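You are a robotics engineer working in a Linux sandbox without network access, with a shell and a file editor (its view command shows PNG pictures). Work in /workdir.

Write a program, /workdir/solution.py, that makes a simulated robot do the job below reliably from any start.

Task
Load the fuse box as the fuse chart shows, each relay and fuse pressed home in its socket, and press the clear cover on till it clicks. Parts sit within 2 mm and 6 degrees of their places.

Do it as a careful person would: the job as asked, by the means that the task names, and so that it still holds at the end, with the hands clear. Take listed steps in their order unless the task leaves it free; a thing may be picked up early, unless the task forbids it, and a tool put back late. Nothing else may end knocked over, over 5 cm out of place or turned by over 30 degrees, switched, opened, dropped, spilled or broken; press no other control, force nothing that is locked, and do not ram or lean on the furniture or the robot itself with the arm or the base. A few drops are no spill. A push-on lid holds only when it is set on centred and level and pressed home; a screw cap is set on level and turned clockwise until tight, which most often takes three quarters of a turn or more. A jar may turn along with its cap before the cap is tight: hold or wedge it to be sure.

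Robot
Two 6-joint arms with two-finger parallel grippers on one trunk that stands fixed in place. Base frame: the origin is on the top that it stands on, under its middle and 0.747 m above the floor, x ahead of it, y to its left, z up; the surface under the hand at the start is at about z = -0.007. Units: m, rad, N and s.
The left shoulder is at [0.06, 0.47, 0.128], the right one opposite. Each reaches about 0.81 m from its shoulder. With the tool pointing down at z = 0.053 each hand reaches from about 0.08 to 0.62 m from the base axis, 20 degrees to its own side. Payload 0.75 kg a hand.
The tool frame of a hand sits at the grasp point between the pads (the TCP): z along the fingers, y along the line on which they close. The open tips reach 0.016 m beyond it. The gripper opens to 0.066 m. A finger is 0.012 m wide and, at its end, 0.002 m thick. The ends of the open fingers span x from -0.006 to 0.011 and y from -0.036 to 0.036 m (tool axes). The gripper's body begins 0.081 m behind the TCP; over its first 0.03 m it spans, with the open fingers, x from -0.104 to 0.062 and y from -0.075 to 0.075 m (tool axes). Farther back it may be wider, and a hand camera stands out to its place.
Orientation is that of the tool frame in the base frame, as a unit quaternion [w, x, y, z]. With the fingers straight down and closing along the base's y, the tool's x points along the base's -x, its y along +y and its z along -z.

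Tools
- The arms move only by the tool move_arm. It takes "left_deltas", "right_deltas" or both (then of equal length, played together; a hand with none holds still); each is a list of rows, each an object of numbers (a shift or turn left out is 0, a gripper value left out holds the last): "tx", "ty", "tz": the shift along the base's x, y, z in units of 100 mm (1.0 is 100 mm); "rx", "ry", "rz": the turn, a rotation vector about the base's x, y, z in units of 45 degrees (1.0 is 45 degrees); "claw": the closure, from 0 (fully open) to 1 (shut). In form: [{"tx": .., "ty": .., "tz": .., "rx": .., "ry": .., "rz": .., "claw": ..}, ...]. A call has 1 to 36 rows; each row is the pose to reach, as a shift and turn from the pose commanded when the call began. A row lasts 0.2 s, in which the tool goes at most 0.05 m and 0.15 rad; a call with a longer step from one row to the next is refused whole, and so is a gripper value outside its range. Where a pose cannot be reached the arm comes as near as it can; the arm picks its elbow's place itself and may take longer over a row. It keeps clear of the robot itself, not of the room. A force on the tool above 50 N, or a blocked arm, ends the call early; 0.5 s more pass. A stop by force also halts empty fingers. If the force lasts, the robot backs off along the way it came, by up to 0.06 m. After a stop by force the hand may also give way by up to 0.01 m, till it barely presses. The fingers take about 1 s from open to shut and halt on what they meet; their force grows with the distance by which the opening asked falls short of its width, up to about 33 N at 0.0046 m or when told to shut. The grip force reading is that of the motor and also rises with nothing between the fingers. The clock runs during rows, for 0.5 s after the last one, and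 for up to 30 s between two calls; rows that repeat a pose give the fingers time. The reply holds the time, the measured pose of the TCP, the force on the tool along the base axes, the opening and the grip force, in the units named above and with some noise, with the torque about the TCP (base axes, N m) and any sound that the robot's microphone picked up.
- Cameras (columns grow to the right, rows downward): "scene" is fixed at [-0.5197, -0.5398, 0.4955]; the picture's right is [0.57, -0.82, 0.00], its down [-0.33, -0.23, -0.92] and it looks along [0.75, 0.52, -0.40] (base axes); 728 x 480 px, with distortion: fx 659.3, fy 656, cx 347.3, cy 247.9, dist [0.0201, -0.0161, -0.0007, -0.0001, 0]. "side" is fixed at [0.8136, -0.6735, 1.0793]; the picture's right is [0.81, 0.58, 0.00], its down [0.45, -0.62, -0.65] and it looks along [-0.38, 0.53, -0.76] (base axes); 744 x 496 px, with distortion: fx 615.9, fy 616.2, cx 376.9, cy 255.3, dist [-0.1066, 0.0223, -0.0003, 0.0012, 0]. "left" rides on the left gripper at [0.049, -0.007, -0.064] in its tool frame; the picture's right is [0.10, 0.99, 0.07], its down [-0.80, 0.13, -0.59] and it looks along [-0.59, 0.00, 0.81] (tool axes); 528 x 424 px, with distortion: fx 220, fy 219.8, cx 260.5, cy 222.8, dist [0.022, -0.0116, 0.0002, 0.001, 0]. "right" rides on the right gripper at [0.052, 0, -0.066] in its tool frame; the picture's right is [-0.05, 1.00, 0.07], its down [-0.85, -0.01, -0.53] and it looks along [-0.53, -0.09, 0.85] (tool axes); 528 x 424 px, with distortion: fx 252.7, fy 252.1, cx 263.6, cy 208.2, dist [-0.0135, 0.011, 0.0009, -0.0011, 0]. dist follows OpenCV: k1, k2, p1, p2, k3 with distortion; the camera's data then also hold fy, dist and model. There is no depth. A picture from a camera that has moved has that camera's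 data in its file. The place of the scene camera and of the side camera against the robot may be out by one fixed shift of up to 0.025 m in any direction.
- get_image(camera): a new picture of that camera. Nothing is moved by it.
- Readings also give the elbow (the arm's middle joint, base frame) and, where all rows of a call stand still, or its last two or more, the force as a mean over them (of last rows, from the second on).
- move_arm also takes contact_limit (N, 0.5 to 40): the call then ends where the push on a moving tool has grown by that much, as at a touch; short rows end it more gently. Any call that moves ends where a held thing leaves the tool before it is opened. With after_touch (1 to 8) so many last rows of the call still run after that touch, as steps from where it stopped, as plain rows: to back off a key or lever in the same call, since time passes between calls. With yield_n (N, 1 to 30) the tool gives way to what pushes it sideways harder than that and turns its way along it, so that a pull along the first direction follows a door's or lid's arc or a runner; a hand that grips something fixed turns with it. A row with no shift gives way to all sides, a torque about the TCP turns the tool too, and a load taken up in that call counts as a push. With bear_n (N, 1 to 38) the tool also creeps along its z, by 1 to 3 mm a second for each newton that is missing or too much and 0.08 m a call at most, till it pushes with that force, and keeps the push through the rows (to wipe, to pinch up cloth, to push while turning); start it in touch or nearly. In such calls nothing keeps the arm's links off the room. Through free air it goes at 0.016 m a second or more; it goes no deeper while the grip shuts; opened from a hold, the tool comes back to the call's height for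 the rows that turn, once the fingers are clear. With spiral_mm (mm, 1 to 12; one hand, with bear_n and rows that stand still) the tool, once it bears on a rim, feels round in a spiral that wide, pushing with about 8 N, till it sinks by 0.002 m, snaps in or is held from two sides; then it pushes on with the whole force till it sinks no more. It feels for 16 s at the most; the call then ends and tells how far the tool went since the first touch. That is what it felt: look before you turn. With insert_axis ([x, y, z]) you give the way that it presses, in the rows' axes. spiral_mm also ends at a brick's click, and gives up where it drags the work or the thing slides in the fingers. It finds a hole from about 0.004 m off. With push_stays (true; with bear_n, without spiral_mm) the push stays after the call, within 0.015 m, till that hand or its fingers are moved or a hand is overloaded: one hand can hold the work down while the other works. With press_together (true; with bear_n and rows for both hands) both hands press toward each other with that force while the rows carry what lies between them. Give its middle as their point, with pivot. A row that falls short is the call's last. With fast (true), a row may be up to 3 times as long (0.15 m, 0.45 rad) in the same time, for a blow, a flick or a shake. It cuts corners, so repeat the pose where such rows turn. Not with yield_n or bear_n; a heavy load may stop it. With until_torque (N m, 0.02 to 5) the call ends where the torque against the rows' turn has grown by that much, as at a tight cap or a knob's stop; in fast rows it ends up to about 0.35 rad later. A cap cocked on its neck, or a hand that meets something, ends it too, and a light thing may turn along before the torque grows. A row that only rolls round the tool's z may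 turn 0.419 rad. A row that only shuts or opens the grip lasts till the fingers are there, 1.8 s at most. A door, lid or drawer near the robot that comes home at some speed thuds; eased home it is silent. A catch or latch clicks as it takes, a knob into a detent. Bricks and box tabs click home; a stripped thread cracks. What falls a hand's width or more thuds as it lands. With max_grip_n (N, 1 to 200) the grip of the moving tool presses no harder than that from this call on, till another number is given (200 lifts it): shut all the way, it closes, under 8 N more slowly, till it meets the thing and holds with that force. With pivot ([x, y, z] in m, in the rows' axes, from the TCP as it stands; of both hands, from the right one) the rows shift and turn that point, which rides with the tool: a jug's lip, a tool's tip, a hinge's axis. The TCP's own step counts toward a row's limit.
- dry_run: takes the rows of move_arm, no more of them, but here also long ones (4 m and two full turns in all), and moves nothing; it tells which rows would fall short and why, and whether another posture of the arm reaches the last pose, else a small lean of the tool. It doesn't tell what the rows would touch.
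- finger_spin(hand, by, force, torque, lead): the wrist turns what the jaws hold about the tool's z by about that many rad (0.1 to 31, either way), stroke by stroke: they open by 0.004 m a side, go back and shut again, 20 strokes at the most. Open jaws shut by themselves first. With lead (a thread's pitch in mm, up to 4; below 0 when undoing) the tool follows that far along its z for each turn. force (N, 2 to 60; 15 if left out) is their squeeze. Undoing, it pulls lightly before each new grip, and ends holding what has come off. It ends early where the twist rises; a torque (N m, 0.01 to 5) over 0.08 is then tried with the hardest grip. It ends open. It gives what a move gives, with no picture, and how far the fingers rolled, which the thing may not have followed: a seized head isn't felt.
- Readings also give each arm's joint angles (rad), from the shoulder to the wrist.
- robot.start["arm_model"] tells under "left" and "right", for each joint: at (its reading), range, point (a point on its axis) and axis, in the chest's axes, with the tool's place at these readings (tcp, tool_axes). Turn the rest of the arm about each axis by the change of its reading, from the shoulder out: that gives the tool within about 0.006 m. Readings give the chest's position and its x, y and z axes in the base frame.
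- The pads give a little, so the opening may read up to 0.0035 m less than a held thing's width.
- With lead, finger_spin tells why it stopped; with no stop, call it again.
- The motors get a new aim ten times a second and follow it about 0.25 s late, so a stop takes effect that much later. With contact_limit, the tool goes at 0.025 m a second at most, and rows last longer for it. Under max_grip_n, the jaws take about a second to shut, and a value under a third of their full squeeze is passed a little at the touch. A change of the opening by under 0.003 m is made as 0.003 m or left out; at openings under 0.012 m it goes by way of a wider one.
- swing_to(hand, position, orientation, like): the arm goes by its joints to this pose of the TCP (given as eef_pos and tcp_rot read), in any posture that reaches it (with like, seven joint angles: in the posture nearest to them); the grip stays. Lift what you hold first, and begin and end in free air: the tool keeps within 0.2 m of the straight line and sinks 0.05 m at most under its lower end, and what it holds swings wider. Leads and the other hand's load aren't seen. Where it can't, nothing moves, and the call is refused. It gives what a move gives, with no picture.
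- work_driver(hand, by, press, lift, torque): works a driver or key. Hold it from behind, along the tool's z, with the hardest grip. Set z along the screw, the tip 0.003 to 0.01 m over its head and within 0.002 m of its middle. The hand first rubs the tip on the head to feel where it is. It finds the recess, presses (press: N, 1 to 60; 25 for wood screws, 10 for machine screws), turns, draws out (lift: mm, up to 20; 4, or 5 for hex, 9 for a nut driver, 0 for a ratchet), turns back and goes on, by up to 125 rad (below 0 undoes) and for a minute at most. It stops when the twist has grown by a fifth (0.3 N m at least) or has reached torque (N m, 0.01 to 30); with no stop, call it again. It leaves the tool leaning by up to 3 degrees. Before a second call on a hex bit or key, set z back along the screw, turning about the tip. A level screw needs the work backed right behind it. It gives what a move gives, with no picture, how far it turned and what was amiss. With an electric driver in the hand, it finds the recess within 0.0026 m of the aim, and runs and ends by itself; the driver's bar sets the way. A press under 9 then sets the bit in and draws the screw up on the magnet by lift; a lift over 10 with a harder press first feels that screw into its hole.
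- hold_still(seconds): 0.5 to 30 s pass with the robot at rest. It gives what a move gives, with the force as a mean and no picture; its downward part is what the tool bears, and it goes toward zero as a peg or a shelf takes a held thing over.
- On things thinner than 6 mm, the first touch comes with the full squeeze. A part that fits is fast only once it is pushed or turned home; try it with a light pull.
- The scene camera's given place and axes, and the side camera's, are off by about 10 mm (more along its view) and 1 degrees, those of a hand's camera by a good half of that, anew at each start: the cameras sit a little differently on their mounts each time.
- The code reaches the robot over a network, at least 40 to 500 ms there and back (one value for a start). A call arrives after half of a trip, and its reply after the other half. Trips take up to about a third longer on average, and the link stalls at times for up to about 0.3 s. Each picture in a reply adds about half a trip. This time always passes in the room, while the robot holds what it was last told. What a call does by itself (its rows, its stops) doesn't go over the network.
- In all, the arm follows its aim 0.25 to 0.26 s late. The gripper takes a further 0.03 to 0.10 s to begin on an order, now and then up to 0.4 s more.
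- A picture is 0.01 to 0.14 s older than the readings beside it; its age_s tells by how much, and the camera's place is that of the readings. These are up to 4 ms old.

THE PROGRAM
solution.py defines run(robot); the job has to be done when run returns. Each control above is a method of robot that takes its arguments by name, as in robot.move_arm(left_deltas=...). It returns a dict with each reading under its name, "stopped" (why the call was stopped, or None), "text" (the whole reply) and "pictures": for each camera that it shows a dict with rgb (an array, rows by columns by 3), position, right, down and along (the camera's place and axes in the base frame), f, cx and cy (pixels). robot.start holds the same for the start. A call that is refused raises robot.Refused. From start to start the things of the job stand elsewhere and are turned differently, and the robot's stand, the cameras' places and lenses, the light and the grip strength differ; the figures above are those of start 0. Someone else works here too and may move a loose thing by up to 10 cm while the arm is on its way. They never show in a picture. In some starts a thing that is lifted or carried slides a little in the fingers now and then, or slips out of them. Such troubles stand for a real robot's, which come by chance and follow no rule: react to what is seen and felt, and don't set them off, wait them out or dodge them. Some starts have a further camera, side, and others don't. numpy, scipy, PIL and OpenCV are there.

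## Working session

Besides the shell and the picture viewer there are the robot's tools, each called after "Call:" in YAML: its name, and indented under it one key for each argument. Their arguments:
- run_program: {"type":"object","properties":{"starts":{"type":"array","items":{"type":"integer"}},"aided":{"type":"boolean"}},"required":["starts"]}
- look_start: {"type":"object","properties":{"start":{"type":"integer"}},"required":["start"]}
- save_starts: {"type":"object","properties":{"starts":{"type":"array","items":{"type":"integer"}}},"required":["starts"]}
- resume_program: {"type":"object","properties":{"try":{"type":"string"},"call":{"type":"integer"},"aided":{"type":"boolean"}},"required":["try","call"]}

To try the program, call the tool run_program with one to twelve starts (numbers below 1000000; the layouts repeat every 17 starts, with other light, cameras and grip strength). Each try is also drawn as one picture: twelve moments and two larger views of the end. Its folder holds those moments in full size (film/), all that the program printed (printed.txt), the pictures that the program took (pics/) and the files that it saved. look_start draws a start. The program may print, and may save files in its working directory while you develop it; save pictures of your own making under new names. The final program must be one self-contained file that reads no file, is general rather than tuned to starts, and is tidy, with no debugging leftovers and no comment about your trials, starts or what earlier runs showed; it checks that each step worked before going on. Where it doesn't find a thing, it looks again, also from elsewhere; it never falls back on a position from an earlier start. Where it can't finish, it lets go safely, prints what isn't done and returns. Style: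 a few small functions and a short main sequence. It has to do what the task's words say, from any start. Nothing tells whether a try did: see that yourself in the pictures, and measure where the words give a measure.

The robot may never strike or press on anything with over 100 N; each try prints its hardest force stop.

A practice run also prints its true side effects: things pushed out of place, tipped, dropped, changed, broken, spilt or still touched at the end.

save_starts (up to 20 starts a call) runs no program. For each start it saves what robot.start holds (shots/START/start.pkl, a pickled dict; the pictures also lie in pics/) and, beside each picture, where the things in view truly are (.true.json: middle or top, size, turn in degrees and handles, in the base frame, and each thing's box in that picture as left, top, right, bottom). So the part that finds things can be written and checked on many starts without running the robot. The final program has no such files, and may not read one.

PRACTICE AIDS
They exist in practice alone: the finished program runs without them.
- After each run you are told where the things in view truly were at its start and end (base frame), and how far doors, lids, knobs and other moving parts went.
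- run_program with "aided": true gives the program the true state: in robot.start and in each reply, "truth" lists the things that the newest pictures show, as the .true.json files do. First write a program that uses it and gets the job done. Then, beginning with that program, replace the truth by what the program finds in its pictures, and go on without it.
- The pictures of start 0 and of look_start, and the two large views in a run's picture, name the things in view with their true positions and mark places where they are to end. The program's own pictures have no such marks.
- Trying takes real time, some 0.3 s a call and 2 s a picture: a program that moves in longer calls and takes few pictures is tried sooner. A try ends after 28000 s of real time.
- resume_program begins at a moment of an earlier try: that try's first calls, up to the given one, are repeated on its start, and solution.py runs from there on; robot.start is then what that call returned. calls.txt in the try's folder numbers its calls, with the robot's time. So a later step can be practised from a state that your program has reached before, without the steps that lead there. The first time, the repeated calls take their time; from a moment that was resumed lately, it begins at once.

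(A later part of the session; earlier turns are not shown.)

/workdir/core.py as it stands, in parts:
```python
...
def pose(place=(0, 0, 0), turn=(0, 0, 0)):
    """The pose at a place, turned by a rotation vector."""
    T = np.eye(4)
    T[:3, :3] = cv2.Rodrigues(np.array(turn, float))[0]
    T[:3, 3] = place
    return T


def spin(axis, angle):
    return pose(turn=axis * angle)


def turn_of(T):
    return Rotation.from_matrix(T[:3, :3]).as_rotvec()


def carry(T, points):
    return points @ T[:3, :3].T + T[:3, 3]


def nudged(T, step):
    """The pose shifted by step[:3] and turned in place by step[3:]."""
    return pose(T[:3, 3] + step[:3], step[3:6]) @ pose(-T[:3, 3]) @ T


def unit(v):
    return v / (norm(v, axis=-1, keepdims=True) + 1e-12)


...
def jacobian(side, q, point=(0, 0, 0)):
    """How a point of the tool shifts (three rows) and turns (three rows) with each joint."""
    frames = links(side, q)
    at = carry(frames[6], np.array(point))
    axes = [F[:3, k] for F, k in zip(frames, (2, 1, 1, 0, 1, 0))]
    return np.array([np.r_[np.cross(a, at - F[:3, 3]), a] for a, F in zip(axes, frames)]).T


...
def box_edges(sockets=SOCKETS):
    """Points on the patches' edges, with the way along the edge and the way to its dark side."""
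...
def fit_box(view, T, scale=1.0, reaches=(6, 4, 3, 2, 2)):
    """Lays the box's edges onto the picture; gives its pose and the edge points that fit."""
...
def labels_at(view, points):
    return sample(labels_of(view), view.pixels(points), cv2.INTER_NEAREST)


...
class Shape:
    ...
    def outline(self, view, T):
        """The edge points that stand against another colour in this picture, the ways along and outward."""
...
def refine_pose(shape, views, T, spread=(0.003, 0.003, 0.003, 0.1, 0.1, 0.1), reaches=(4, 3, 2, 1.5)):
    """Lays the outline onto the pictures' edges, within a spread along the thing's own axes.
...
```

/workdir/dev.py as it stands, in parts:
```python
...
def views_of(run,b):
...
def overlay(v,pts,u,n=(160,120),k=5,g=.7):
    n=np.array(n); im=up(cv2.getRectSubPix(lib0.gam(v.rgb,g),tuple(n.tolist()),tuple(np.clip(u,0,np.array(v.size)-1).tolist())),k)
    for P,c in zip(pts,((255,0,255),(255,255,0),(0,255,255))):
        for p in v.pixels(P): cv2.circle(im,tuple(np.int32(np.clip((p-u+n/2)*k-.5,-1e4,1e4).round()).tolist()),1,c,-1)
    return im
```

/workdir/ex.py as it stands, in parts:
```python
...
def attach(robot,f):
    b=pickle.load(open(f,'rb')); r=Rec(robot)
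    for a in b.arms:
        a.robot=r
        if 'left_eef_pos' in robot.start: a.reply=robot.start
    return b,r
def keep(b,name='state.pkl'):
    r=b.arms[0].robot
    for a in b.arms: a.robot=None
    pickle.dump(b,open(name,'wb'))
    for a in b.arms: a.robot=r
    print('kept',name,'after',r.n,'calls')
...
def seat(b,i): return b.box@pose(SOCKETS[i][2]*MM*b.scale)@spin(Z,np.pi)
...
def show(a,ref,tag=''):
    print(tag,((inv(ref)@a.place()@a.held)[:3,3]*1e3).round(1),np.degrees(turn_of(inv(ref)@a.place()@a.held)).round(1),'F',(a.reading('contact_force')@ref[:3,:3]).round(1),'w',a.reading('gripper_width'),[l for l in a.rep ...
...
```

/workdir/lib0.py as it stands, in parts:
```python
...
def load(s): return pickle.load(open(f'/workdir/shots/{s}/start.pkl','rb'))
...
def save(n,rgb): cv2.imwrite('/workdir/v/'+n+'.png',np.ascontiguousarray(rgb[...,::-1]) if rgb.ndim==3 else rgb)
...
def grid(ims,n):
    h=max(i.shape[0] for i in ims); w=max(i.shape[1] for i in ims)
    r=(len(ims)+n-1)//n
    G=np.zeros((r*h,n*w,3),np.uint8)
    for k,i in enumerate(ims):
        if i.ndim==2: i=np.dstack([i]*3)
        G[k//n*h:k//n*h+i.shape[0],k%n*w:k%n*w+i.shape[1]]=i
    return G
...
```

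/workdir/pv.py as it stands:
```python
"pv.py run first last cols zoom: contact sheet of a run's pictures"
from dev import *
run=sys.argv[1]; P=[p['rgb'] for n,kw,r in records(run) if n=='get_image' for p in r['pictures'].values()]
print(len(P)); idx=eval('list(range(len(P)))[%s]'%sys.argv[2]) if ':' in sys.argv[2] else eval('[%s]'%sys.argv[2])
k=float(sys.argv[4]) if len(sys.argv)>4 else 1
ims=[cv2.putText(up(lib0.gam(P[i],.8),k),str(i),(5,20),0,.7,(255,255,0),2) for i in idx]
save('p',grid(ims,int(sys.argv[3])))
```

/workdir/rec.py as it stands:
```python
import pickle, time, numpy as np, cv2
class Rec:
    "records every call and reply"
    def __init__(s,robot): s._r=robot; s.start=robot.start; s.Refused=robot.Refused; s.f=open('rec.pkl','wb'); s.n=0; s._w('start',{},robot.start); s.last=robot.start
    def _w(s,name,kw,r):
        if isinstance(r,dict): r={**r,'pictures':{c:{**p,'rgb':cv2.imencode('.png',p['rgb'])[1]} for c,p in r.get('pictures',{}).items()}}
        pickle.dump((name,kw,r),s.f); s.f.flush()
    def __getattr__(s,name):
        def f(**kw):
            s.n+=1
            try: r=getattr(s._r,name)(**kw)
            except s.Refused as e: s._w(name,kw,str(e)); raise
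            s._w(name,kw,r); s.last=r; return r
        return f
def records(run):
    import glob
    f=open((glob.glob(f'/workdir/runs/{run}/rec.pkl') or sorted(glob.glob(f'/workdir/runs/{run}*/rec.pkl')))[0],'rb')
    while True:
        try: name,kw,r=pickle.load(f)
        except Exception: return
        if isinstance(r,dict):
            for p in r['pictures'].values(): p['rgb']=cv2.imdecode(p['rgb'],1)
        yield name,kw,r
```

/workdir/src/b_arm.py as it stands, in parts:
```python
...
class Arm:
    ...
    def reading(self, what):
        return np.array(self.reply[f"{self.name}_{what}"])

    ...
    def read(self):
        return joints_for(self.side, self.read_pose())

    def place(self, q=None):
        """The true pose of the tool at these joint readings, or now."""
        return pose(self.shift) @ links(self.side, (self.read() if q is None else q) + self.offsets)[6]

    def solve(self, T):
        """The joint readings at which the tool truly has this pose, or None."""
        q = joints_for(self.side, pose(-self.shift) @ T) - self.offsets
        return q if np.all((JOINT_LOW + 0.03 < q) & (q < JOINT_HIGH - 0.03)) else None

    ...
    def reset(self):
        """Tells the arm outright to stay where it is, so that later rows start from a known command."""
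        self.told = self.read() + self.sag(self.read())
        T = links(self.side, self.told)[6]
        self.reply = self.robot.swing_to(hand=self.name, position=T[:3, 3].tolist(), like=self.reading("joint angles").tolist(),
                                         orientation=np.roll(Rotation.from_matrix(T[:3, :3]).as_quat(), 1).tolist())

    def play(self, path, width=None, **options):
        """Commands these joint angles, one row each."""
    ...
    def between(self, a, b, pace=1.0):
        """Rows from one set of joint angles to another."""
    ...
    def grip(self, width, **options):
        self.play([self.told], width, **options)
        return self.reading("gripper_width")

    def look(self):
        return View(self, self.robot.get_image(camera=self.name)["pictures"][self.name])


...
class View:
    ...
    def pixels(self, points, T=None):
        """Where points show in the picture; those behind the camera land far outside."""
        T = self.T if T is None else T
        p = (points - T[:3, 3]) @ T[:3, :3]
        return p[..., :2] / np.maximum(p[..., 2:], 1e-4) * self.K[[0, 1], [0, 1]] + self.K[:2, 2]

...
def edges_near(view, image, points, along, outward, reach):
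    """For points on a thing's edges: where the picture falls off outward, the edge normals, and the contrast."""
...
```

View /workdir/v/p.png

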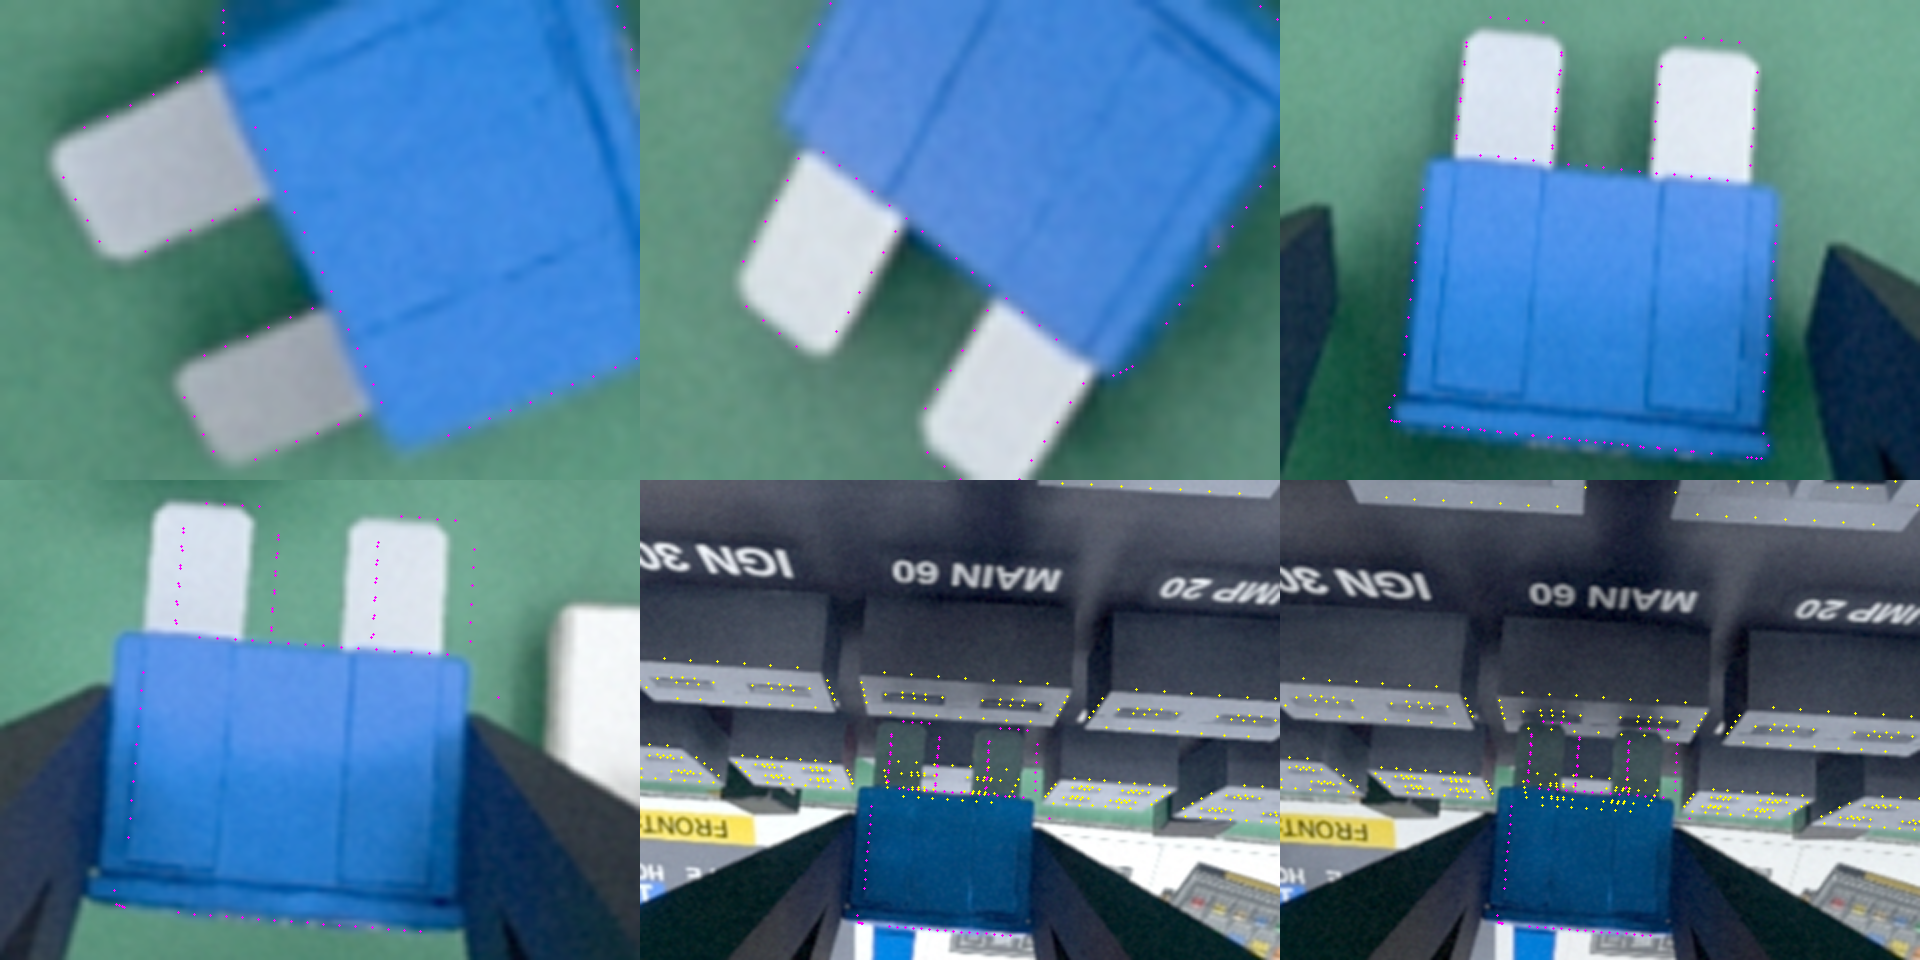

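```bash
cd /workdir && export OMP_NUM_THREADS=1
cat >> ex.py <<'EOF'
def screened(shape,T,view,points):
    p=carry(inv(T),points); to_eye=unit(carry(inv(T),view.T[:3,3])-p)[:,None]+1e-9
    ends=(shape.middles+(shape.halves+.5*MM)*[[[[-1]]],[[[1]]]]-p[:,None])/to_eye
    return np.any(np.maximum(ends.min(0).max(2),0)<ends.max(0).min(2),1)
def track_box(b,views,held=None,spread=(.003,.003,.0005,.003,.003,.03),reaches=(8,5,3,2,1.5)):
    points,along,outward=box_edges(); x=np.zeros(6)
    for reach in reaches:
        now=b.box@pose(x[:3],x[3:]); P=carry(now,points*b.scale); found=[]
        for v in views:
            uv,normal,contrast=edges_near(v,v.rgb.mean(2,dtype=np.float32),P,along@now[:3,:3].T,outward@now[:3,:3].T,reach)
            seen=(contrast>5)&(labels_at(v,P[None])[0]>0)
            for i,p in enumerate(b.parts):
                if p.seated: seen&=~screened(p,now@pose(SOCKETS[i][2]*MM*b.scale),v,P)
            if held: seen&=~screened(held,v.arm.place(v.q)@v.arm.held,v,P)
            found.append((v,points[seen]*b.scale,uv[seen],normal[seen]))
        misses=lambda x: np.concatenate([((v.pixels(carry(b.box@pose(x[:3],x[3:]),p))-uv)*n).sum(1) for v,p,uv,n in found])
        x=least_squares(lambda x: np.r_[misses(x),x/spread/2],x,x_scale=spread,loss='cauchy',f_scale=reach/4,max_nfev=12).x
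    m=misses(x); return b.box@pose(x[:3],x[3:]),x,(abs(m)<.6).sum(),len(m)
def centred(H):
    "held pose with the part's x along the closing line and its middle between the pads"
    R=H[:3,:3]; s=np.sign(R[1,0]); T=nudged(H,np.r_[0,0,0,np.cross(R[:,0],Y*s)]); T[1,3]=0; return T
EOF
python - <<'EOF'
from ex import *
b=pickle.load(open('runs/010_start8/state.pkl','rb')); a=b.arms[0]; p=b.parts[7]
V=views_of('009_start8',b); V2=views_of('010_start8',b); ims=[]
H0=centred(inv(a.place(V[4].q))@p.T)
for v in (V[4],V[5],V[6],V2[0]):
    T0=a.place(v.q)@H0; T,sh=refine_pose(p,[v],T0,(.001,.002,.002,.1,.02,.02)); D=inv(T0)@T; print(sh,D[:3,3]*1e3,np.degrees(turn_of(D)),(carry(D,-Z*p.blade)+Z*p.blade)*1e3)
    if v is V[4]: print('on table',T[2],(T[2,3]-b.table-p.size[1]/2)*1e3)
    ims.append(overlay(v,[p.outline(v,T)[0]],v.pixels(T[:3,3])+(0,15),k=4))
a.held=H0
for v in (V[6],V2[0],V2[1],V[7],V2[2]):
    B,x,n,m=track_box(b,[v],p if v.arm is a else None); print(x[:3]*1e3,np.degrees(x[3:]),n,m)
save('p',grid(ims[1:],3))
EOF
```

```text
0.8441558441558441 [-0.0833 -0.2831 -0.7884] [-0.4666 -0.0898 -0.0535] [-0.0619 -0.3945 -0.7879]
on table [0.0052 0.9997 0.0254 0.0026] 0.6319325294945533
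0.7402597402597403 [-0.0924 -1.0872 -1.1638] [ 0.4619 -0.2525 -0.0105] [-0.032  -0.9769 -1.1632]
0.6086956521739131 [-0.0755 -0.143  -1.1161] [4.7595 0.2294 0.1312] [-0.1315  0.9922 -1.0688]
0.7733333333333333 [-0.119  -0.4261 -0.696 ] [-0.5071 -0.2187 -0.0684] [-0.0669 -0.5472 -0.6954]
[ 0.1929 -0.5767  0.9411] [-0.0891 -0.1341 -0.0292] 260 333
[ 0.2177 -0.2058  0.9231] [-0.0729 -0.168  -0.077 ] 286 361
[ 0.7559 -1.0999  1.4691] [-1.8121 -0.8115 -1.332 ] 94 169
[-0.3294  0.217  -0.5737] [ 0.1246  0.0018 -0.0188] 316 351
[-1.0483  1.9192 -0.7004] [-1.4749 -1.7524 -0.2652] 142 210
```

View /workdir/v/p.png

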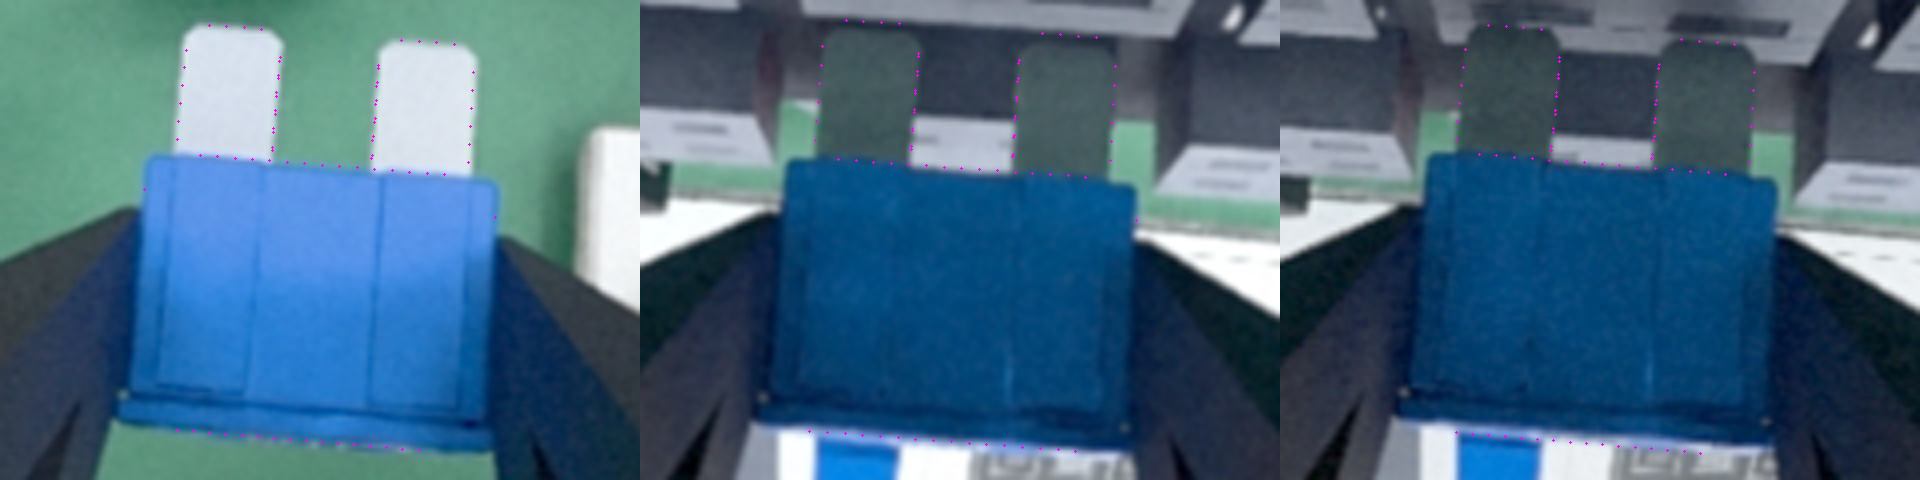

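```bash
cd /workdir && cat > solution.py <<'EOF'
import sys; sys.path.insert(0,'/workdir')
from ex import *
def run(robot):
    b,r=attach(robot,'/workdir/runs/010_start8/state.pkl'); a,o=b.arms; i=7; p=b.parts[i]
    v=a.look(); T,sh=refine_pose(p,[v],a.place(v.q)@centred(a.held),(.001,.002,.002,.1,.02,.02)); a.held=inv(a.place(v.q))@T; print(sh)
    B0=b.box.copy(); b.box=track_box(b,[o.look()])[0]; ref=inv(b.box)@B0
    trim=np.zeros(3)
    for x,y in [(0,-3),(0,-3),(0,-2),(0,-1.5),(0,-1),(0,-.5),(0,0),(0,.5),(0,1),(0,1.5),(0,2),(0,3),(1.5,0),(-1.5,0),(2.5,0),(-2.5,0)]:
        S=b.box@ref@pose(SOCKETS[i][2]*MM*b.scale)@spin(Z,np.pi)@pose(Z*p.blade); aim=np.array([x,y,0])*MM
        at=lambda z: a.solve(S@pose(aim+trim+Z*z)@inv(a.held)); now=lambda: (inv(S)@a.place()@a.held)[:3,3]
        d=np.sign(at(0)-at(.01)); d[0]=1
        cmd=lambda z: at(z)+a.sag(at(z))+DRAG*d
        back=d*np.array([.025,0,.015,.01,0,0])
        a.play([cmd(.016)-2*DRAG*d*[.5,1,1,1,1,1]]*2+[cmd(.02)-back]*2+[cmd(.015)-back*.3,cmd(.012),cmd(.009),cmd(.006),cmd(.003),cmd(0),cmd(-.003),cmd(-.004)])
        e=now(); F=a.reading('contact_force')@S[:3,:3]
        if e[2]>-.0015: trim+=(aim-e)*[.7,.7,0]
        b.box,m,n,_=track_box(b,[o.look()])
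        print((x,y),(e*1e3).round(1),F.round(),'box',(m[:2]*-1e3).round(1),n)
    a.look(); keep(b)
EOF
```

```text
(no output)
```

Call:
resume_program:
  try: "010_start8"
  call: 108
  aided: true

```text
start 8: the program ran to its end; ended at 206 s after 35 calls; force stops 0; side effects: fb large7 is still touched; picture: runs/011_start8/film.png
truly, at the start (base frame, m): fuse box middle [0.309, 0.024, 0.02], turned -93.0 degrees; power relay middle [0.458, 0.352, 0.009], turned 20.0 degrees; micro relay middle [0.335, 0.194, 0.016], turned 93.0 degrees; power relay middle [0.482, 0.142, 0.009], turned -82.0 degrees; micro relay middle [0.412, 0.125, 0.005], turned -144.0 degrees; power relay middle [0.479, -0.083, 0.009], turned -167.0 degrees; large blade fuse middle [0.236, 0.212, 0.012], turned 144.0 degrees; large blade fuse middle [0.135, 0.214, 0.002], turned 118.0 degrees; large blade fuse middle [0.465, 0.224, 0.002], turned 176.0 degrees; large blade fuse middle [0.415, 0.472, 0.002], turned 119.0 degrees; large blade fuse middle [0.456, 0.0, 0.002], turned 123.0 degrees; small blade fuse middle [0.164, -0.296, 0.0], turned 21.0 degrees; small blade fuse middle [0.447, -0.147, 0.0], turned 122.0 degrees; small blade fuse middle [0.403, 0.009, 0.0], turned -118.0 degrees; small blade fuse middle [0.429, -0.08, 0.0], turned -47.0 degrees; small blade fuse middle [0.217, -0.125, 0.006], turned 41.0 degrees
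truly, at the end (base frame, m): fuse box middle [0.306, 0.028, 0.02], turned -94.0 degrees; power relay middle [0.458, 0.352, 0.009], turned 20.0 degrees; micro relay middle [0.335, 0.194, 0.016], turned 93.0 degrees; power relay middle [0.482, 0.142, 0.009], turned -82.0 degrees; micro relay middle [0.412, 0.125, 0.005], turned -144.0 degrees; power relay middle [0.479, -0.083, 0.009], turned -167.0 degrees; large blade fuse middle [0.236, 0.212, 0.012], turned 144.0 degrees; large blade fuse middle [0.135, 0.214, 0.002], turned 118.0 degrees; large blade fuse middle [0.306, 0.025, 0.062], turned 86.0 degrees; large blade fuse middle [0.415, 0.472, 0.002], turned 119.0 degrees; large blade fuse middle [0.456, 0.0, 0.002], turned 123.0 degrees; small blade fuse middle [0.164, -0.296, 0.0], turned 21.0 degrees; small blade fuse middle [0.447, -0.147, 0.0], turned 122.0 degrees; small blade fuse middle [0.403, 0.009, 0.0], turned -118.0 degrees; small blade fuse middle [0.429, -0.08, 0.0], turned -47.0 degrees; small blade fuse middle [0.316, -0.234, 0.0], turned 5.0 degrees
0.8260869565217391
(0, -3) [-0.7 -4.2  0. ] [0. 1. 6.] box [ 0.1 -0.1] 315
(0, -3) [-0.7 -3.   0.4] [-1.  1.  7.] box [-0. -0.] 329
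(0, -2) [-1.  -2.5  0.4] [1. 3. 8.] box [ 0. -0.] 317
(0, -1.5) [-0.4 -2.2  0.5] [-0.  2.  7.] box [-0.1 -0. ] 311
(0, -1) [ 0.2  0.3 -2.4] [-3.  1.  6.] box [-0.1 -0.1] 333
(0, -0.5) [ 1.2  0.7 -0.5] [0. 2. 8.] box [1.3 0.9] 327
(0, 0) [ 0.6  0.7 -2.1] [-2.  1.  5.] box [-0.  0.] 335
(0, 0.5) [ 0.2  0.9 -1.9] [-2.  2.  6.] box [0.4 0.2] 332
(0, 1) [-0.   0.8 -2. ] [-1.  2.  6.] box [0.4 0.4] 324
(0, 1.5) [-0.3  0.6 -1.9] [-1.  1.  5.] box [-0.   0.1] 331
(0, 2) [ 0.1  1.5 -1.7] [0. 1. 6.] box [0.6 0.9] 345
(0, 3) [0.1 3.  0.2] [-1.  1.  7.] box [0.4 0.6] 352
(1.5, 0) [ 2.1 -0.7 -0.1] [-1. -0.  7.] box [-0.1 -0. ] 336
(-1.5, 0) [-1.5  0.4 -1. ] [1. 2. 6.] box [ 0.1 -0.2] 334
(2.5, 0) [ 0.9  0.3 -1.6] [1. 1. 5.] box [ 0. -0.] 319
(-2.5, 0) [-3.  -0.5  0. ] [0. 1. 7.] box [0.7 0.1] 340
kept state.pkl after 35 calls
```

```bash
cd /workdir && cat > solution.py <<'EOF'
import sys; sys.path.insert(0,'/workdir')
from ex import *
def run(robot):
    b,r=attach(robot,'/workdir/runs/011_start8/state.pkl'); a,o=b.arms; i=7; p=b.parts[i]
    o.reset(); P0=o.place(); rg=np.random.default_rng(0); D=[]
    W=pose((.17,-.02,b.table+.012))@spin(Z,1.3)@spin(X,.5)@DOWN
    o.go(pose(Z*.1)@P0,pose((0,-.18,.15))@W,width=0); W=pose((0.0,-.18,0))@W; o.go(pose(Z*.01)@W)
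    q=o.solve(W); J=jacobian(o.side,q,Z*.015); K=np.array([200,400,230,80,50,15.])
    for k in range(24):
        F=np.r_[rg.uniform(-8,8,2),-(8,20,30)[k%3]]; F[:2]*=-F[2]/30
        o.play(o.between(o.told,q+o.sag(q)+J[:3].T@F/K,.3)*1+[q+o.sag(q)+J[:3].T@F/K]*3)
        D.append((o.told-o.read()-o.sag(q),-jacobian(o.side,o.read()).T@np.r_[o.reading('contact_force'),o.reading('wrist_torque')]))
        if k<6: print(F.round(),-o.reading('contact_force'),((o.place()-W)[:3,3]*1e3).round(1))
    D=np.array(D); print([(np.polyfit(D[:,0,j],D[:,1,j],1).round(1).tolist(),round(float(np.corrcoef(D[:,0,j],D[:,1,j])[0,1]),2)) for j in range(6)])
    o.go(pose(Z*.15)@W); o.go(pose(Z*.1)@P0,P0,width=OPEN)
    S=seat(b,i); q=a.read(); J=jacobian(a.side,q,a.held[:3,3]); d=a.solve(pose(-Z*.012)@a.place())
    for F in (3,6,10,14,18,22,26,30,34):
        c=d+a.sag(q)+DRAG*np.tanh((d-q)/.003)+J[2]*-F/K
        a.play(a.between(a.told,c,.1)+[c]*2); show(a,S,F); print(a.reply['text'].split('chest axes')[1][60:200].strip())
    a.look(); o.look(); a.play(a.between(a.told,a.read()+a.sag(q),.3)); show(a,S); a.grip(p.size[0]+.006); a.go(a.place()@pose(-Z*.04)); a.look(); keep(b)
EOF
```

```text
(no output)
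```

Call:
resume_program:
  try: "011_start8"
  call: 143
  aided: true

```text
start 8: the program ran to its end; ended at 270 s after 44 calls; force stops 0; side effects: none; picture: runs/012_start8/film.png
truly, at the start (base frame, m): fuse box middle [0.309, 0.024, 0.02], turned -93.0 degrees; power relay middle [0.458, 0.352, 0.009], turned 20.0 degrees; micro relay middle [0.335, 0.194, 0.016], turned 93.0 degrees; power relay middle [0.482, 0.142, 0.009], turned -82.0 degrees; micro relay middle [0.412, 0.125, 0.005], turned -144.0 degrees; power relay middle [0.479, -0.083, 0.009], turned -167.0 degrees; large blade fuse middle [0.236, 0.212, 0.012], turned 144.0 degrees; large blade fuse middle [0.135, 0.214, 0.002], turned 118.0 degrees; large blade fuse middle [0.465, 0.224, 0.002], turned 176.0 degrees; large blade fuse middle [0.415, 0.472, 0.002], turned 119.0 degrees; large blade fuse middle [0.456, 0.0, 0.002], turned 123.0 degrees; small blade fuse middle [0.164, -0.296, 0.0], turned 21.0 degrees; small blade fuse middle [0.447, -0.147, 0.0], turned 122.0 degrees; small blade fuse middle [0.403, 0.009, 0.0], turned -118.0 degrees; small blade fuse middle [0.429, -0.08, 0.0], turned -47.0 degrees; small blade fuse middle [0.217, -0.125, 0.006], turned 41.0 degrees
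truly, at the end (base frame, m): fuse box middle [0.305, 0.029, 0.02], turned -94.0 degrees; power relay middle [0.458, 0.352, 0.009], turned 20.0 degrees; micro relay middle [0.335, 0.194, 0.016], turned 93.0 degrees; power relay middle [0.482, 0.142, 0.009], turned -82.0 degrees; micro relay middle [0.412, 0.125, 0.005], turned -144.0 degrees; power relay middle [0.479, -0.083, 0.009], turned -167.0 degrees; large blade fuse middle [0.236, 0.212, 0.012], turned 144.0 degrees; large blade fuse middle [0.135, 0.214, 0.002], turned 118.0 degrees; large blade fuse middle [0.29, 0.021, 0.041], turned 89.0 degrees; large blade fuse middle [0.415, 0.472, 0.002], turned 119.0 degrees; large blade fuse middle [0.456, 0.0, 0.002], turned 123.0 degrees; small blade fuse middle [0.164, -0.296, 0.0], turned 21.0 degrees; small blade fuse middle [0.447, -0.147, 0.0], turned 122.0 degrees; small blade fuse middle [0.403, 0.009, 0.0], turned -118.0 degrees; small blade fuse middle [0.429, -0.08, 0.0], turned -47.0 degrees; small blade fuse middle [0.316, -0.234, 0.0], turned 5.0 degrees
[ 1. -1. -8.] [  0.2   2.6 -12.4] [-0.5 -1.1  2.5]
[ -5.  -5. -20.] [ -4.8  -3.5 -19.8] [-0.3 -1.3  2.4]
[  5.   7. -30.] [  6.8  18.1 -41.6] [-0.5 -1.1  2.4]
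[ 0.  1. -8.] [  0.7   3.6 -14.6] [-0.5 -1.2  2.5]
[  0.   5. -20.] [  5.4  11.5 -27.2] [-0.5 -1.1  2.5]
[  5.  -8. -30.] [  0.7  -1.7 -38.5] [-0.4 -1.2  2.4]
[([75.8, 0.1], 0.84), ([328.6, -2.7], 0.95), ([261.6, 0.3], 0.93), ([56.7, -0.2], 0.97), ([74.2, -0.7], 0.98), ([6.5, -0.0], 0.18)]
3 [-6.4 -1.  19.6] [-2.   0.8 -0.6] F [ 3.5  5.6 16.3] w 0.03 []

6 [-6.9 -1.  19.5] [-2.   0.9 -0.8] F [ 3.3  4.1 18.4] w 0.03 []

10 [-6.9 -0.9 19.5] [-2.   0.8 -0.9] F [ 3.   3.9 21.8] w 0.03 []

14 [-7.  -0.9 19.5] [-2.   0.8 -0.9] F [ 2.7  5.  25.6] w 0.03 []

18 [-7.2 -1.2 19.4] [-2.   0.8 -1. ] F [ 2.4  4.4 27.3] w 0.03 []

22 [-7.2 -1.2 19.4] [-2.2  0.9 -1. ] F [ 4.5  3.8 30.9] w 0.03 []

26 [-7.4 -1.3 19.4] [-2.3  1.  -1. ] F [-3.4  3.1 36.1] w 0.03 []

30 [-7.4 -1.3 19.3] [-2.3  1.  -1. ] F [ 0.2  4.3 37. ] w 0.03 []

34 [-7.5 -1.3 19.3] [-2.2  1.2 -1.2] F [-3.6  4.1 40.6] w 0.03 []

 [-7.4 -1.4 19.4] [-2.2  1.2 -1.2] F [ 0.4  0.3 -0.7] w 0.03 []
kept state.pkl after 44 calls
```

View /workdir/runs/012_start8/film.png

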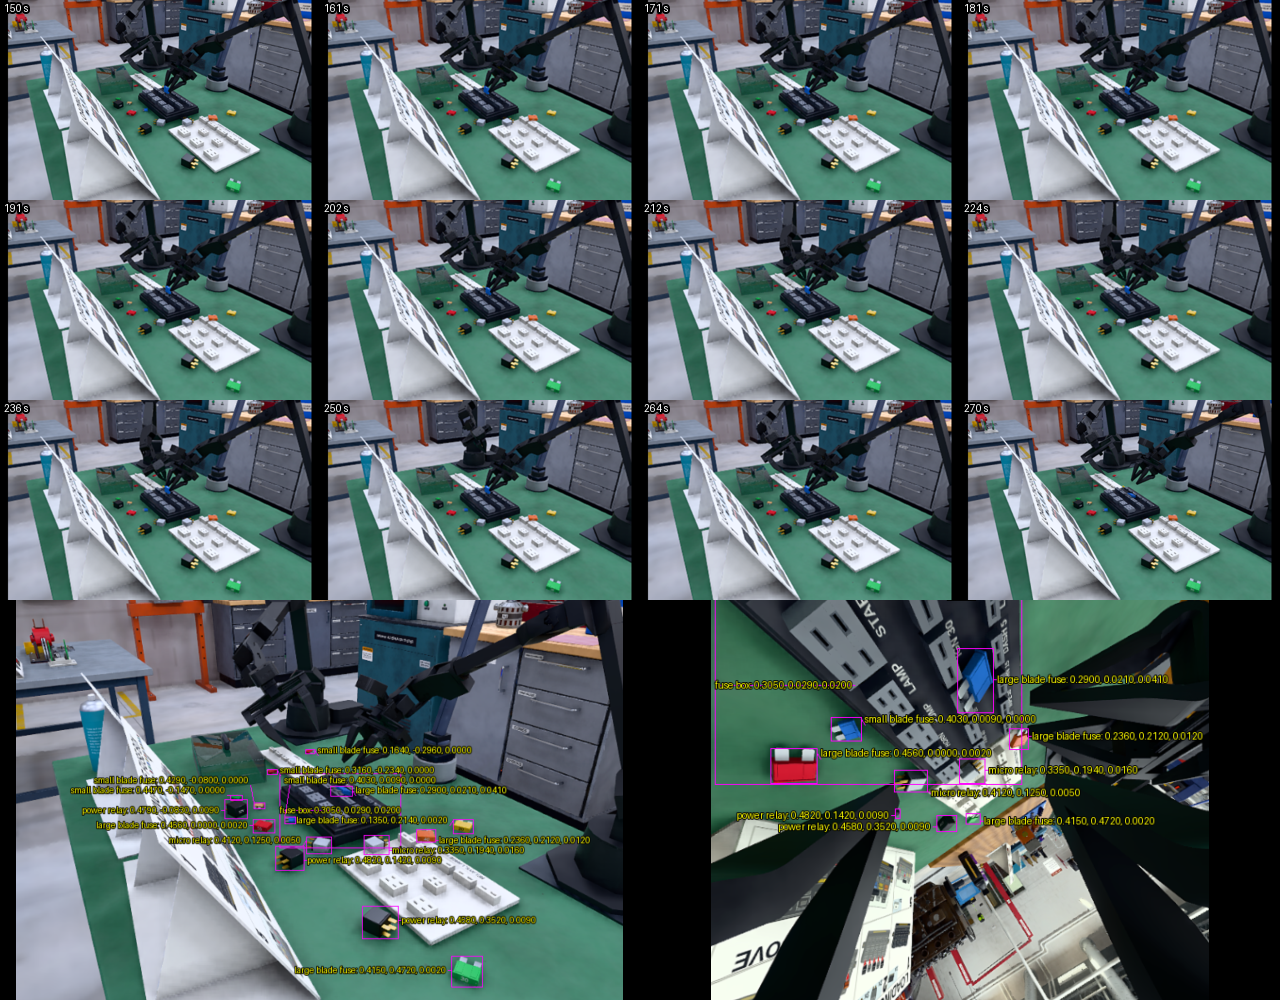

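```bash
cd /workdir && export OMP_NUM_THREADS=1 && python - <<'EOF'
from ex import *
for n,(name,kw,r) in enumerate(records('012_start8')):
    if 'left_eef_pos' in r and (n<6 or 26<n<33): print(n,name,list(kw),r['left_eef_pos'],r['left_contact_force'],r['right_eef_pos'],r['text'].split('chest axes')[1][65:].strip()[:200])
EOF
python pv.py 012_start8 0: 3
```

```text
3Traceback (most recent call last):
  File "<stdin>", line 3, in <module>
IndexError: list index out of range
```

View /workdir/v/p.png

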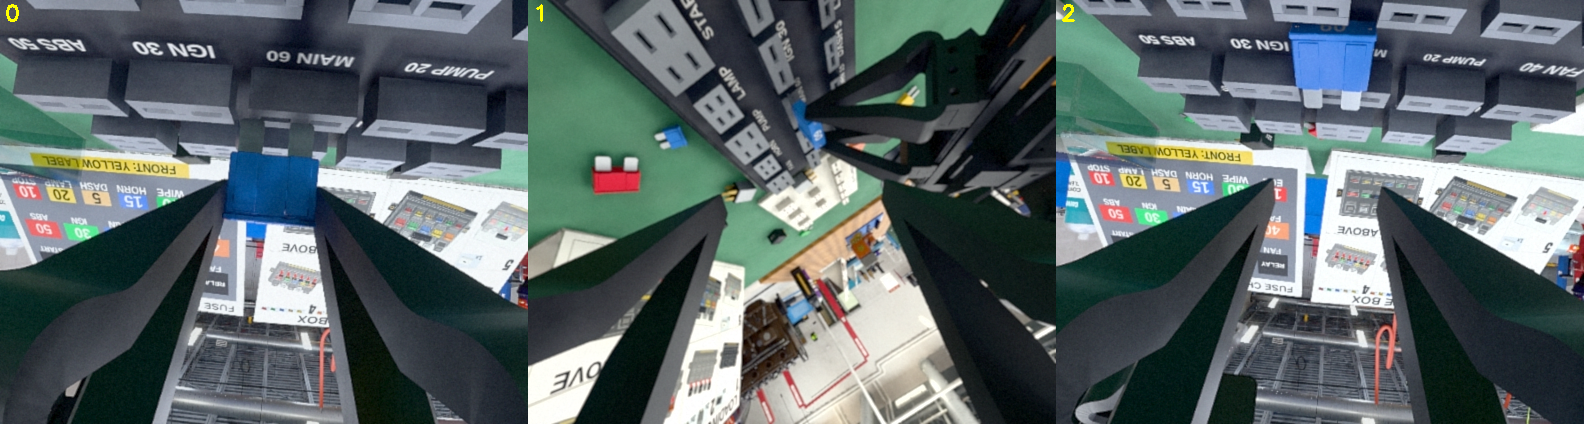

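```bash
cd /workdir && export OMP_NUM_THREADS=1 && python - <<'EOF'
from ex import *
b=pickle.load(open('runs/010_start8/state.pkl','rb')); a,o=b.arms; p=b.parts[7]
b2=pickle.load(open('runs/011_start8/state.pkl','rb')); D=inv(b.box)@b2.box; print(D[:3,3]*1e3,np.degrees(turn_of(D)))
V=[v for r in ('009','010','011') for v in views_of(r+'_start8',b) if v.arm is o]
for v in V[:5]+V[-1:]:
    T,pts=fit_box(v,b.box,b.scale,(10,6,4,3,2,2)); D=inv(b.box)@T; print(v.q,len(pts),D[:3,3]*1e3,np.degrees(turn_of(D)))
save('p',grid([overlay(v,[carry(b.box,box_edges()[0]*b.scale)],np.array([200,100]),(300,200),3) for v in (V[0],V[2])],2))
for n,(name,kw,r) in enumerate(records('012_start8')):
    if n==35: print(r['text'])
EOF
```

```text
[-4.0625 -2.6255 -0.4509] [ 0.0968  0.0763 -1.1478]
[ 0.7167  0.3594  1.5109  0.8004  1.1249 -0.7251] 351 [-0.2836  0.2646 -0.5601] [ 0.2034 -0.0132 -0.0393]
[ 0.7165  0.3589  1.5125  0.8012  1.1247 -0.7258] 144 [4.5052 0.6678 3.5683] [-2.693  -3.7846 -0.5402]
[ 0.7166  0.3595  1.5108  0.8008  1.1252 -0.7252] 371 [-0.5366  0.1082 -0.6164] [ 0.128   0.1095 -0.059 ]
[ 0.7166  0.3595  1.5108  0.8009  1.1253 -0.7252] 348 [-0.697   0.0674 -0.6352] [ 0.0911  0.1853 -0.0738]
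[ 0.7166  0.3597  1.511   0.801   1.1252 -0.7254] 350 [-0.5244  0.0903 -0.7031] [ 0.0996  0.1048 -0.0855]
[ 0.7167  0.3597  1.5113  0.8011  1.1251 -0.7252] 367 [-4.0087 -2.6496 -0.4707] [ 0.0697  0.0386 -1.1109]
time: 261.1
left_eef_pos: [0.2946, 0.0197, 0.0839]
left_tcp_rot: [0.436, 0.045, 0.898, -0.025]
left_contact_force: [-3.6, 4.7, 30.9]
left_mean force: [-3.48, 3.17, 31.06]
left_wrist_torque: [0.49, -0.23, 0.41]
left_gripper_width: 0.03
left_gripper_force: 32.7
left_joint angles: [1.391, 0.466, 0.0, 1.676, -1.082, 1.023, 1.909]
left_elbow: [0.093, 0.2848, 0.3688]
right_eef_pos: [0.3428, -0.0469, 0.1526]
right_tcp_rot: [0.066, -0.5, 0.782, 0.367]
right_contact_force: [0.0, 1.0, 3.3]
right_mean force: [0.98, 1.33, 2.76]
right_wrist_torque: [-0.1, 0.03, 0.08]
right_gripper_width: 0.066
right_gripper_force: 0.1
right_joint angles: [0.723, 0.36, 0.0, 1.518, 0.81, 1.124, -0.731]
right_elbow: [0.181, -0.3629, 0.388]
left joints allow a turn about the tool's z of: [4.887, -1.047]
chest position: [-0.0001, 0.0001, 0.1281]
chest axes: [[1.0, 0.0, 0.0003], [0.0, 1.0, 0.0], [-0.0003, 0.0, 1.0]]
```

View /workdir/v/p.png

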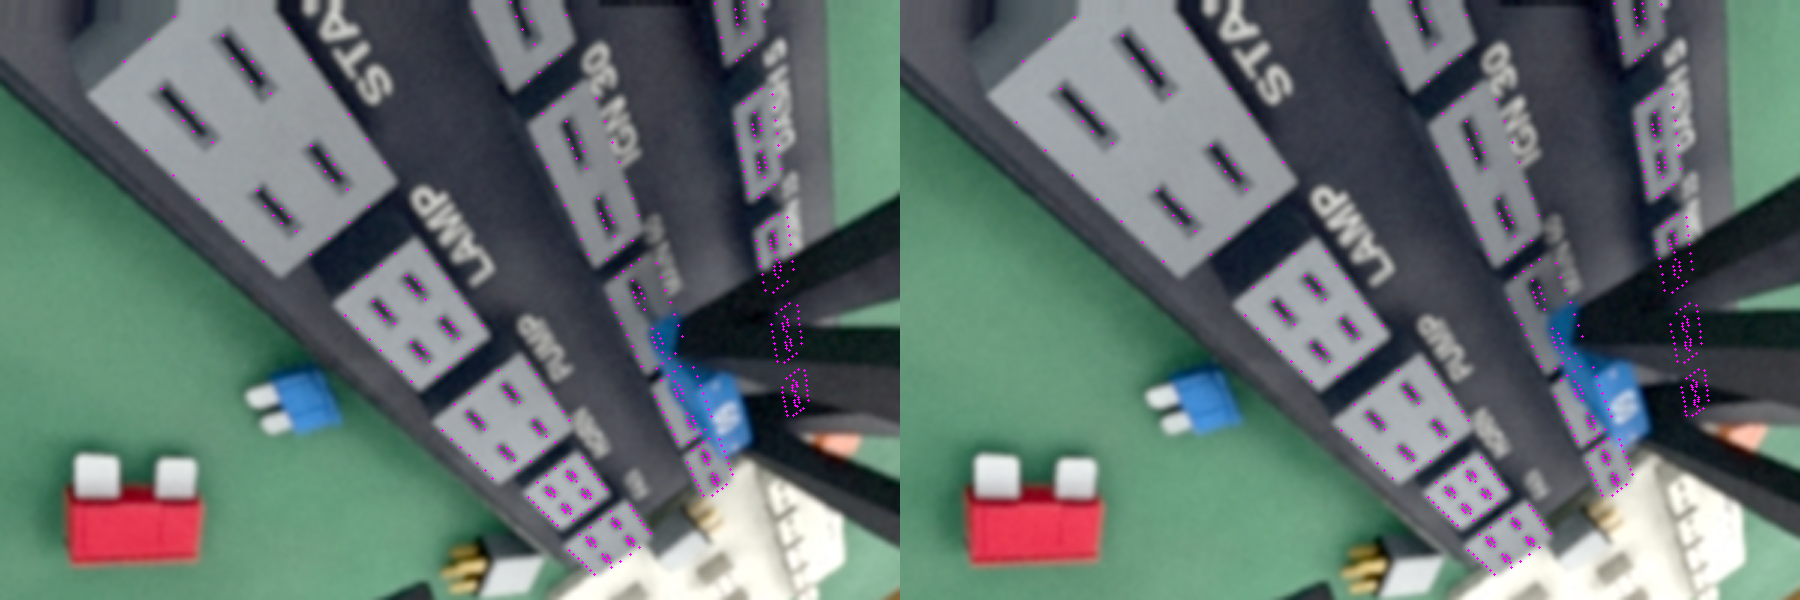

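```bash
cd /workdir && export OMP_NUM_THREADS=1 && python - <<'EOF'
from ex import *
for n,(name,kw,r) in enumerate(records('012_start8')):
    if 'left_eef_pos' in r and (n<6 or 26<n<33): print(n,r['time'],list(kw)[:1],r['left_eef_pos'],r['left_contact_force'],r['left_gripper_width'],r['right_eef_pos'],r['right_contact_force'])
b=pickle.load(open('runs/011_start8/state.pkl','rb')); a,o=b.arms; p=b.parts[7]
V=[v for r in ('011','012') for v in views_of(r+'_start8',b) if v.arm is a]
save('p',grid([overlay(v,[p.outline(v,a.place(v.q)@a.held)[0]],np.array([270,180]),(160,160),3) for v in V[:3]],3))
EOF
```

```text
0 205.5 [] [0.2948, 0.0218, 0.0842] [-2.6, 0.8, 11.3] 0.03 [0.3465, -0.0487, 0.1542] [1.0, 0.1, 2.9]
1 206.5 ['hand'] [0.2948, 0.0218, 0.0842] [-2.8, 1.6, 11.1] 0.03 [0.3461, -0.0488, 0.1541] [-1.1, -0.9, -1.7]
2 209.1 ['right_deltas'] [0.2948, 0.0217, 0.0842] [-2.6, 0.9, 10.5] 0.03 [0.1693, -0.2014, 0.1636] [4.3, 3.7, -1.2]
3 210.8 ['right_deltas'] [0.2949, 0.0216, 0.0842] [-2.0, 1.3, 11.0] 0.03 [0.1668, -0.2022, 0.0206] [0.3, 1.0, 2.9]
4 212.3 ['right_deltas'] [0.2949, 0.0216, 0.0842] [-2.0, 1.8, 9.4] 0.03 [0.168, -0.202, 0.014] [-0.2, -2.6, 12.4]
5 213.7 ['right_deltas'] [0.2949, 0.0216, 0.0842] [-1.3, 1.3, 9.9] 0.03 [0.1682, -0.2022, 0.014] [4.8, 3.5, 19.8]
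27 248.0 ['right_deltas'] [0.2947, 0.0213, 0.0841] [-1.3, 0.6, 9.8] 0.03 [0.1681, -0.2021, 0.0139] [2.3, -3.8, 33.6]
28 249.7 ['right_deltas'] [0.2947, 0.0213, 0.0841] [-1.5, 1.1, 9.5] 0.03 [0.1682, -0.203, 0.1616] [-0.5, 1.3, -3.7]
29 252.4 ['right_deltas'] [0.2947, 0.0213, 0.0841] [-1.0, 1.1, 9.6] 0.03 [0.3429, -0.0469, 0.1527] [1.2, 0.3, 3.2]
30 253.9 ['left_deltas'] [0.2945, 0.0204, 0.0842] [-5.4, 3.8, 16.3] 0.03 [0.3428, -0.0469, 0.1526] [1.0, 0.4, 3.3]
31 255.2 ['left_deltas'] [0.2945, 0.02, 0.0841] [-3.9, 3.5, 18.4] 0.03 [0.3428, -0.0469, 0.1526] [1.1, 0.5, 3.7]
32 256.6 ['left_deltas'] [0.2944, 0.02, 0.0841] [-3.7, 3.2, 21.8] 0.03 [0.3428, -0.0469, 0.1526] [0.8, 1.6, 2.7]
```

View /workdir/v/p.png

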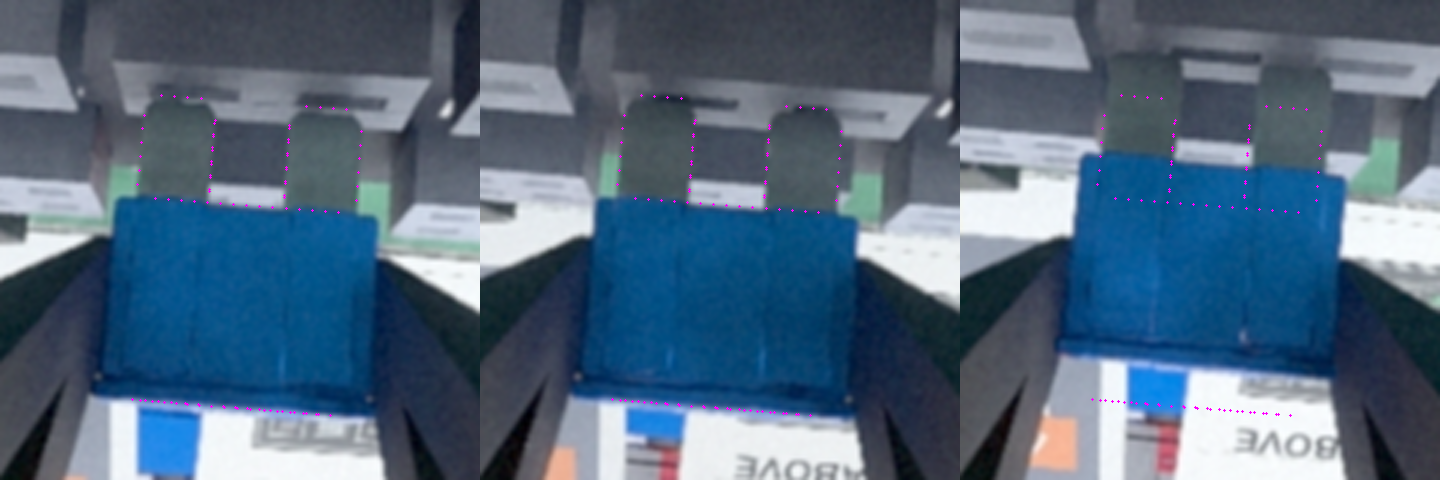

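```bash
cd /workdir && cat > solution.py <<'EOF'
import sys; sys.path.insert(0,'/workdir')
from ex import *
def run(robot):
    b,r=attach(robot,'/workdir/runs/010_start8/state2.pkl'); a,o=b.arms; i=7; p=b.parts[i]
    K=np.array([150,330,260,60,70,10.])
    S=seat(b,i); show(a,S); q=a.read(); J=jacobian(a.side,q,a.held[:3,3]); d=a.solve(pose(-Z*.007)@a.place())
    for F in (3,6,10,14,18,22,26,30,34):
        c=d+a.sag(q)+DRAG*np.tanh((d-q)/.003)+J[2]*-F/K
        a.play(a.between(a.told,c,.1)+[c]*2); show(a,S,F); print(*[l for l in a.reply['text'].split('\n') if not l.startswith(('left','right','chest','time'))],end='')
    a.look(); o.look(); a.play(a.between(a.told,a.read()+a.sag(q),.3)); show(a,S); a.look()
    for F in (-4,-8,-12):
        c=d+a.sag(q)+J[2]*-F/K
        a.play(a.between(a.told,c,.1)+[c]*2); show(a,S,F)
EOF
```

```text
(no output)
```

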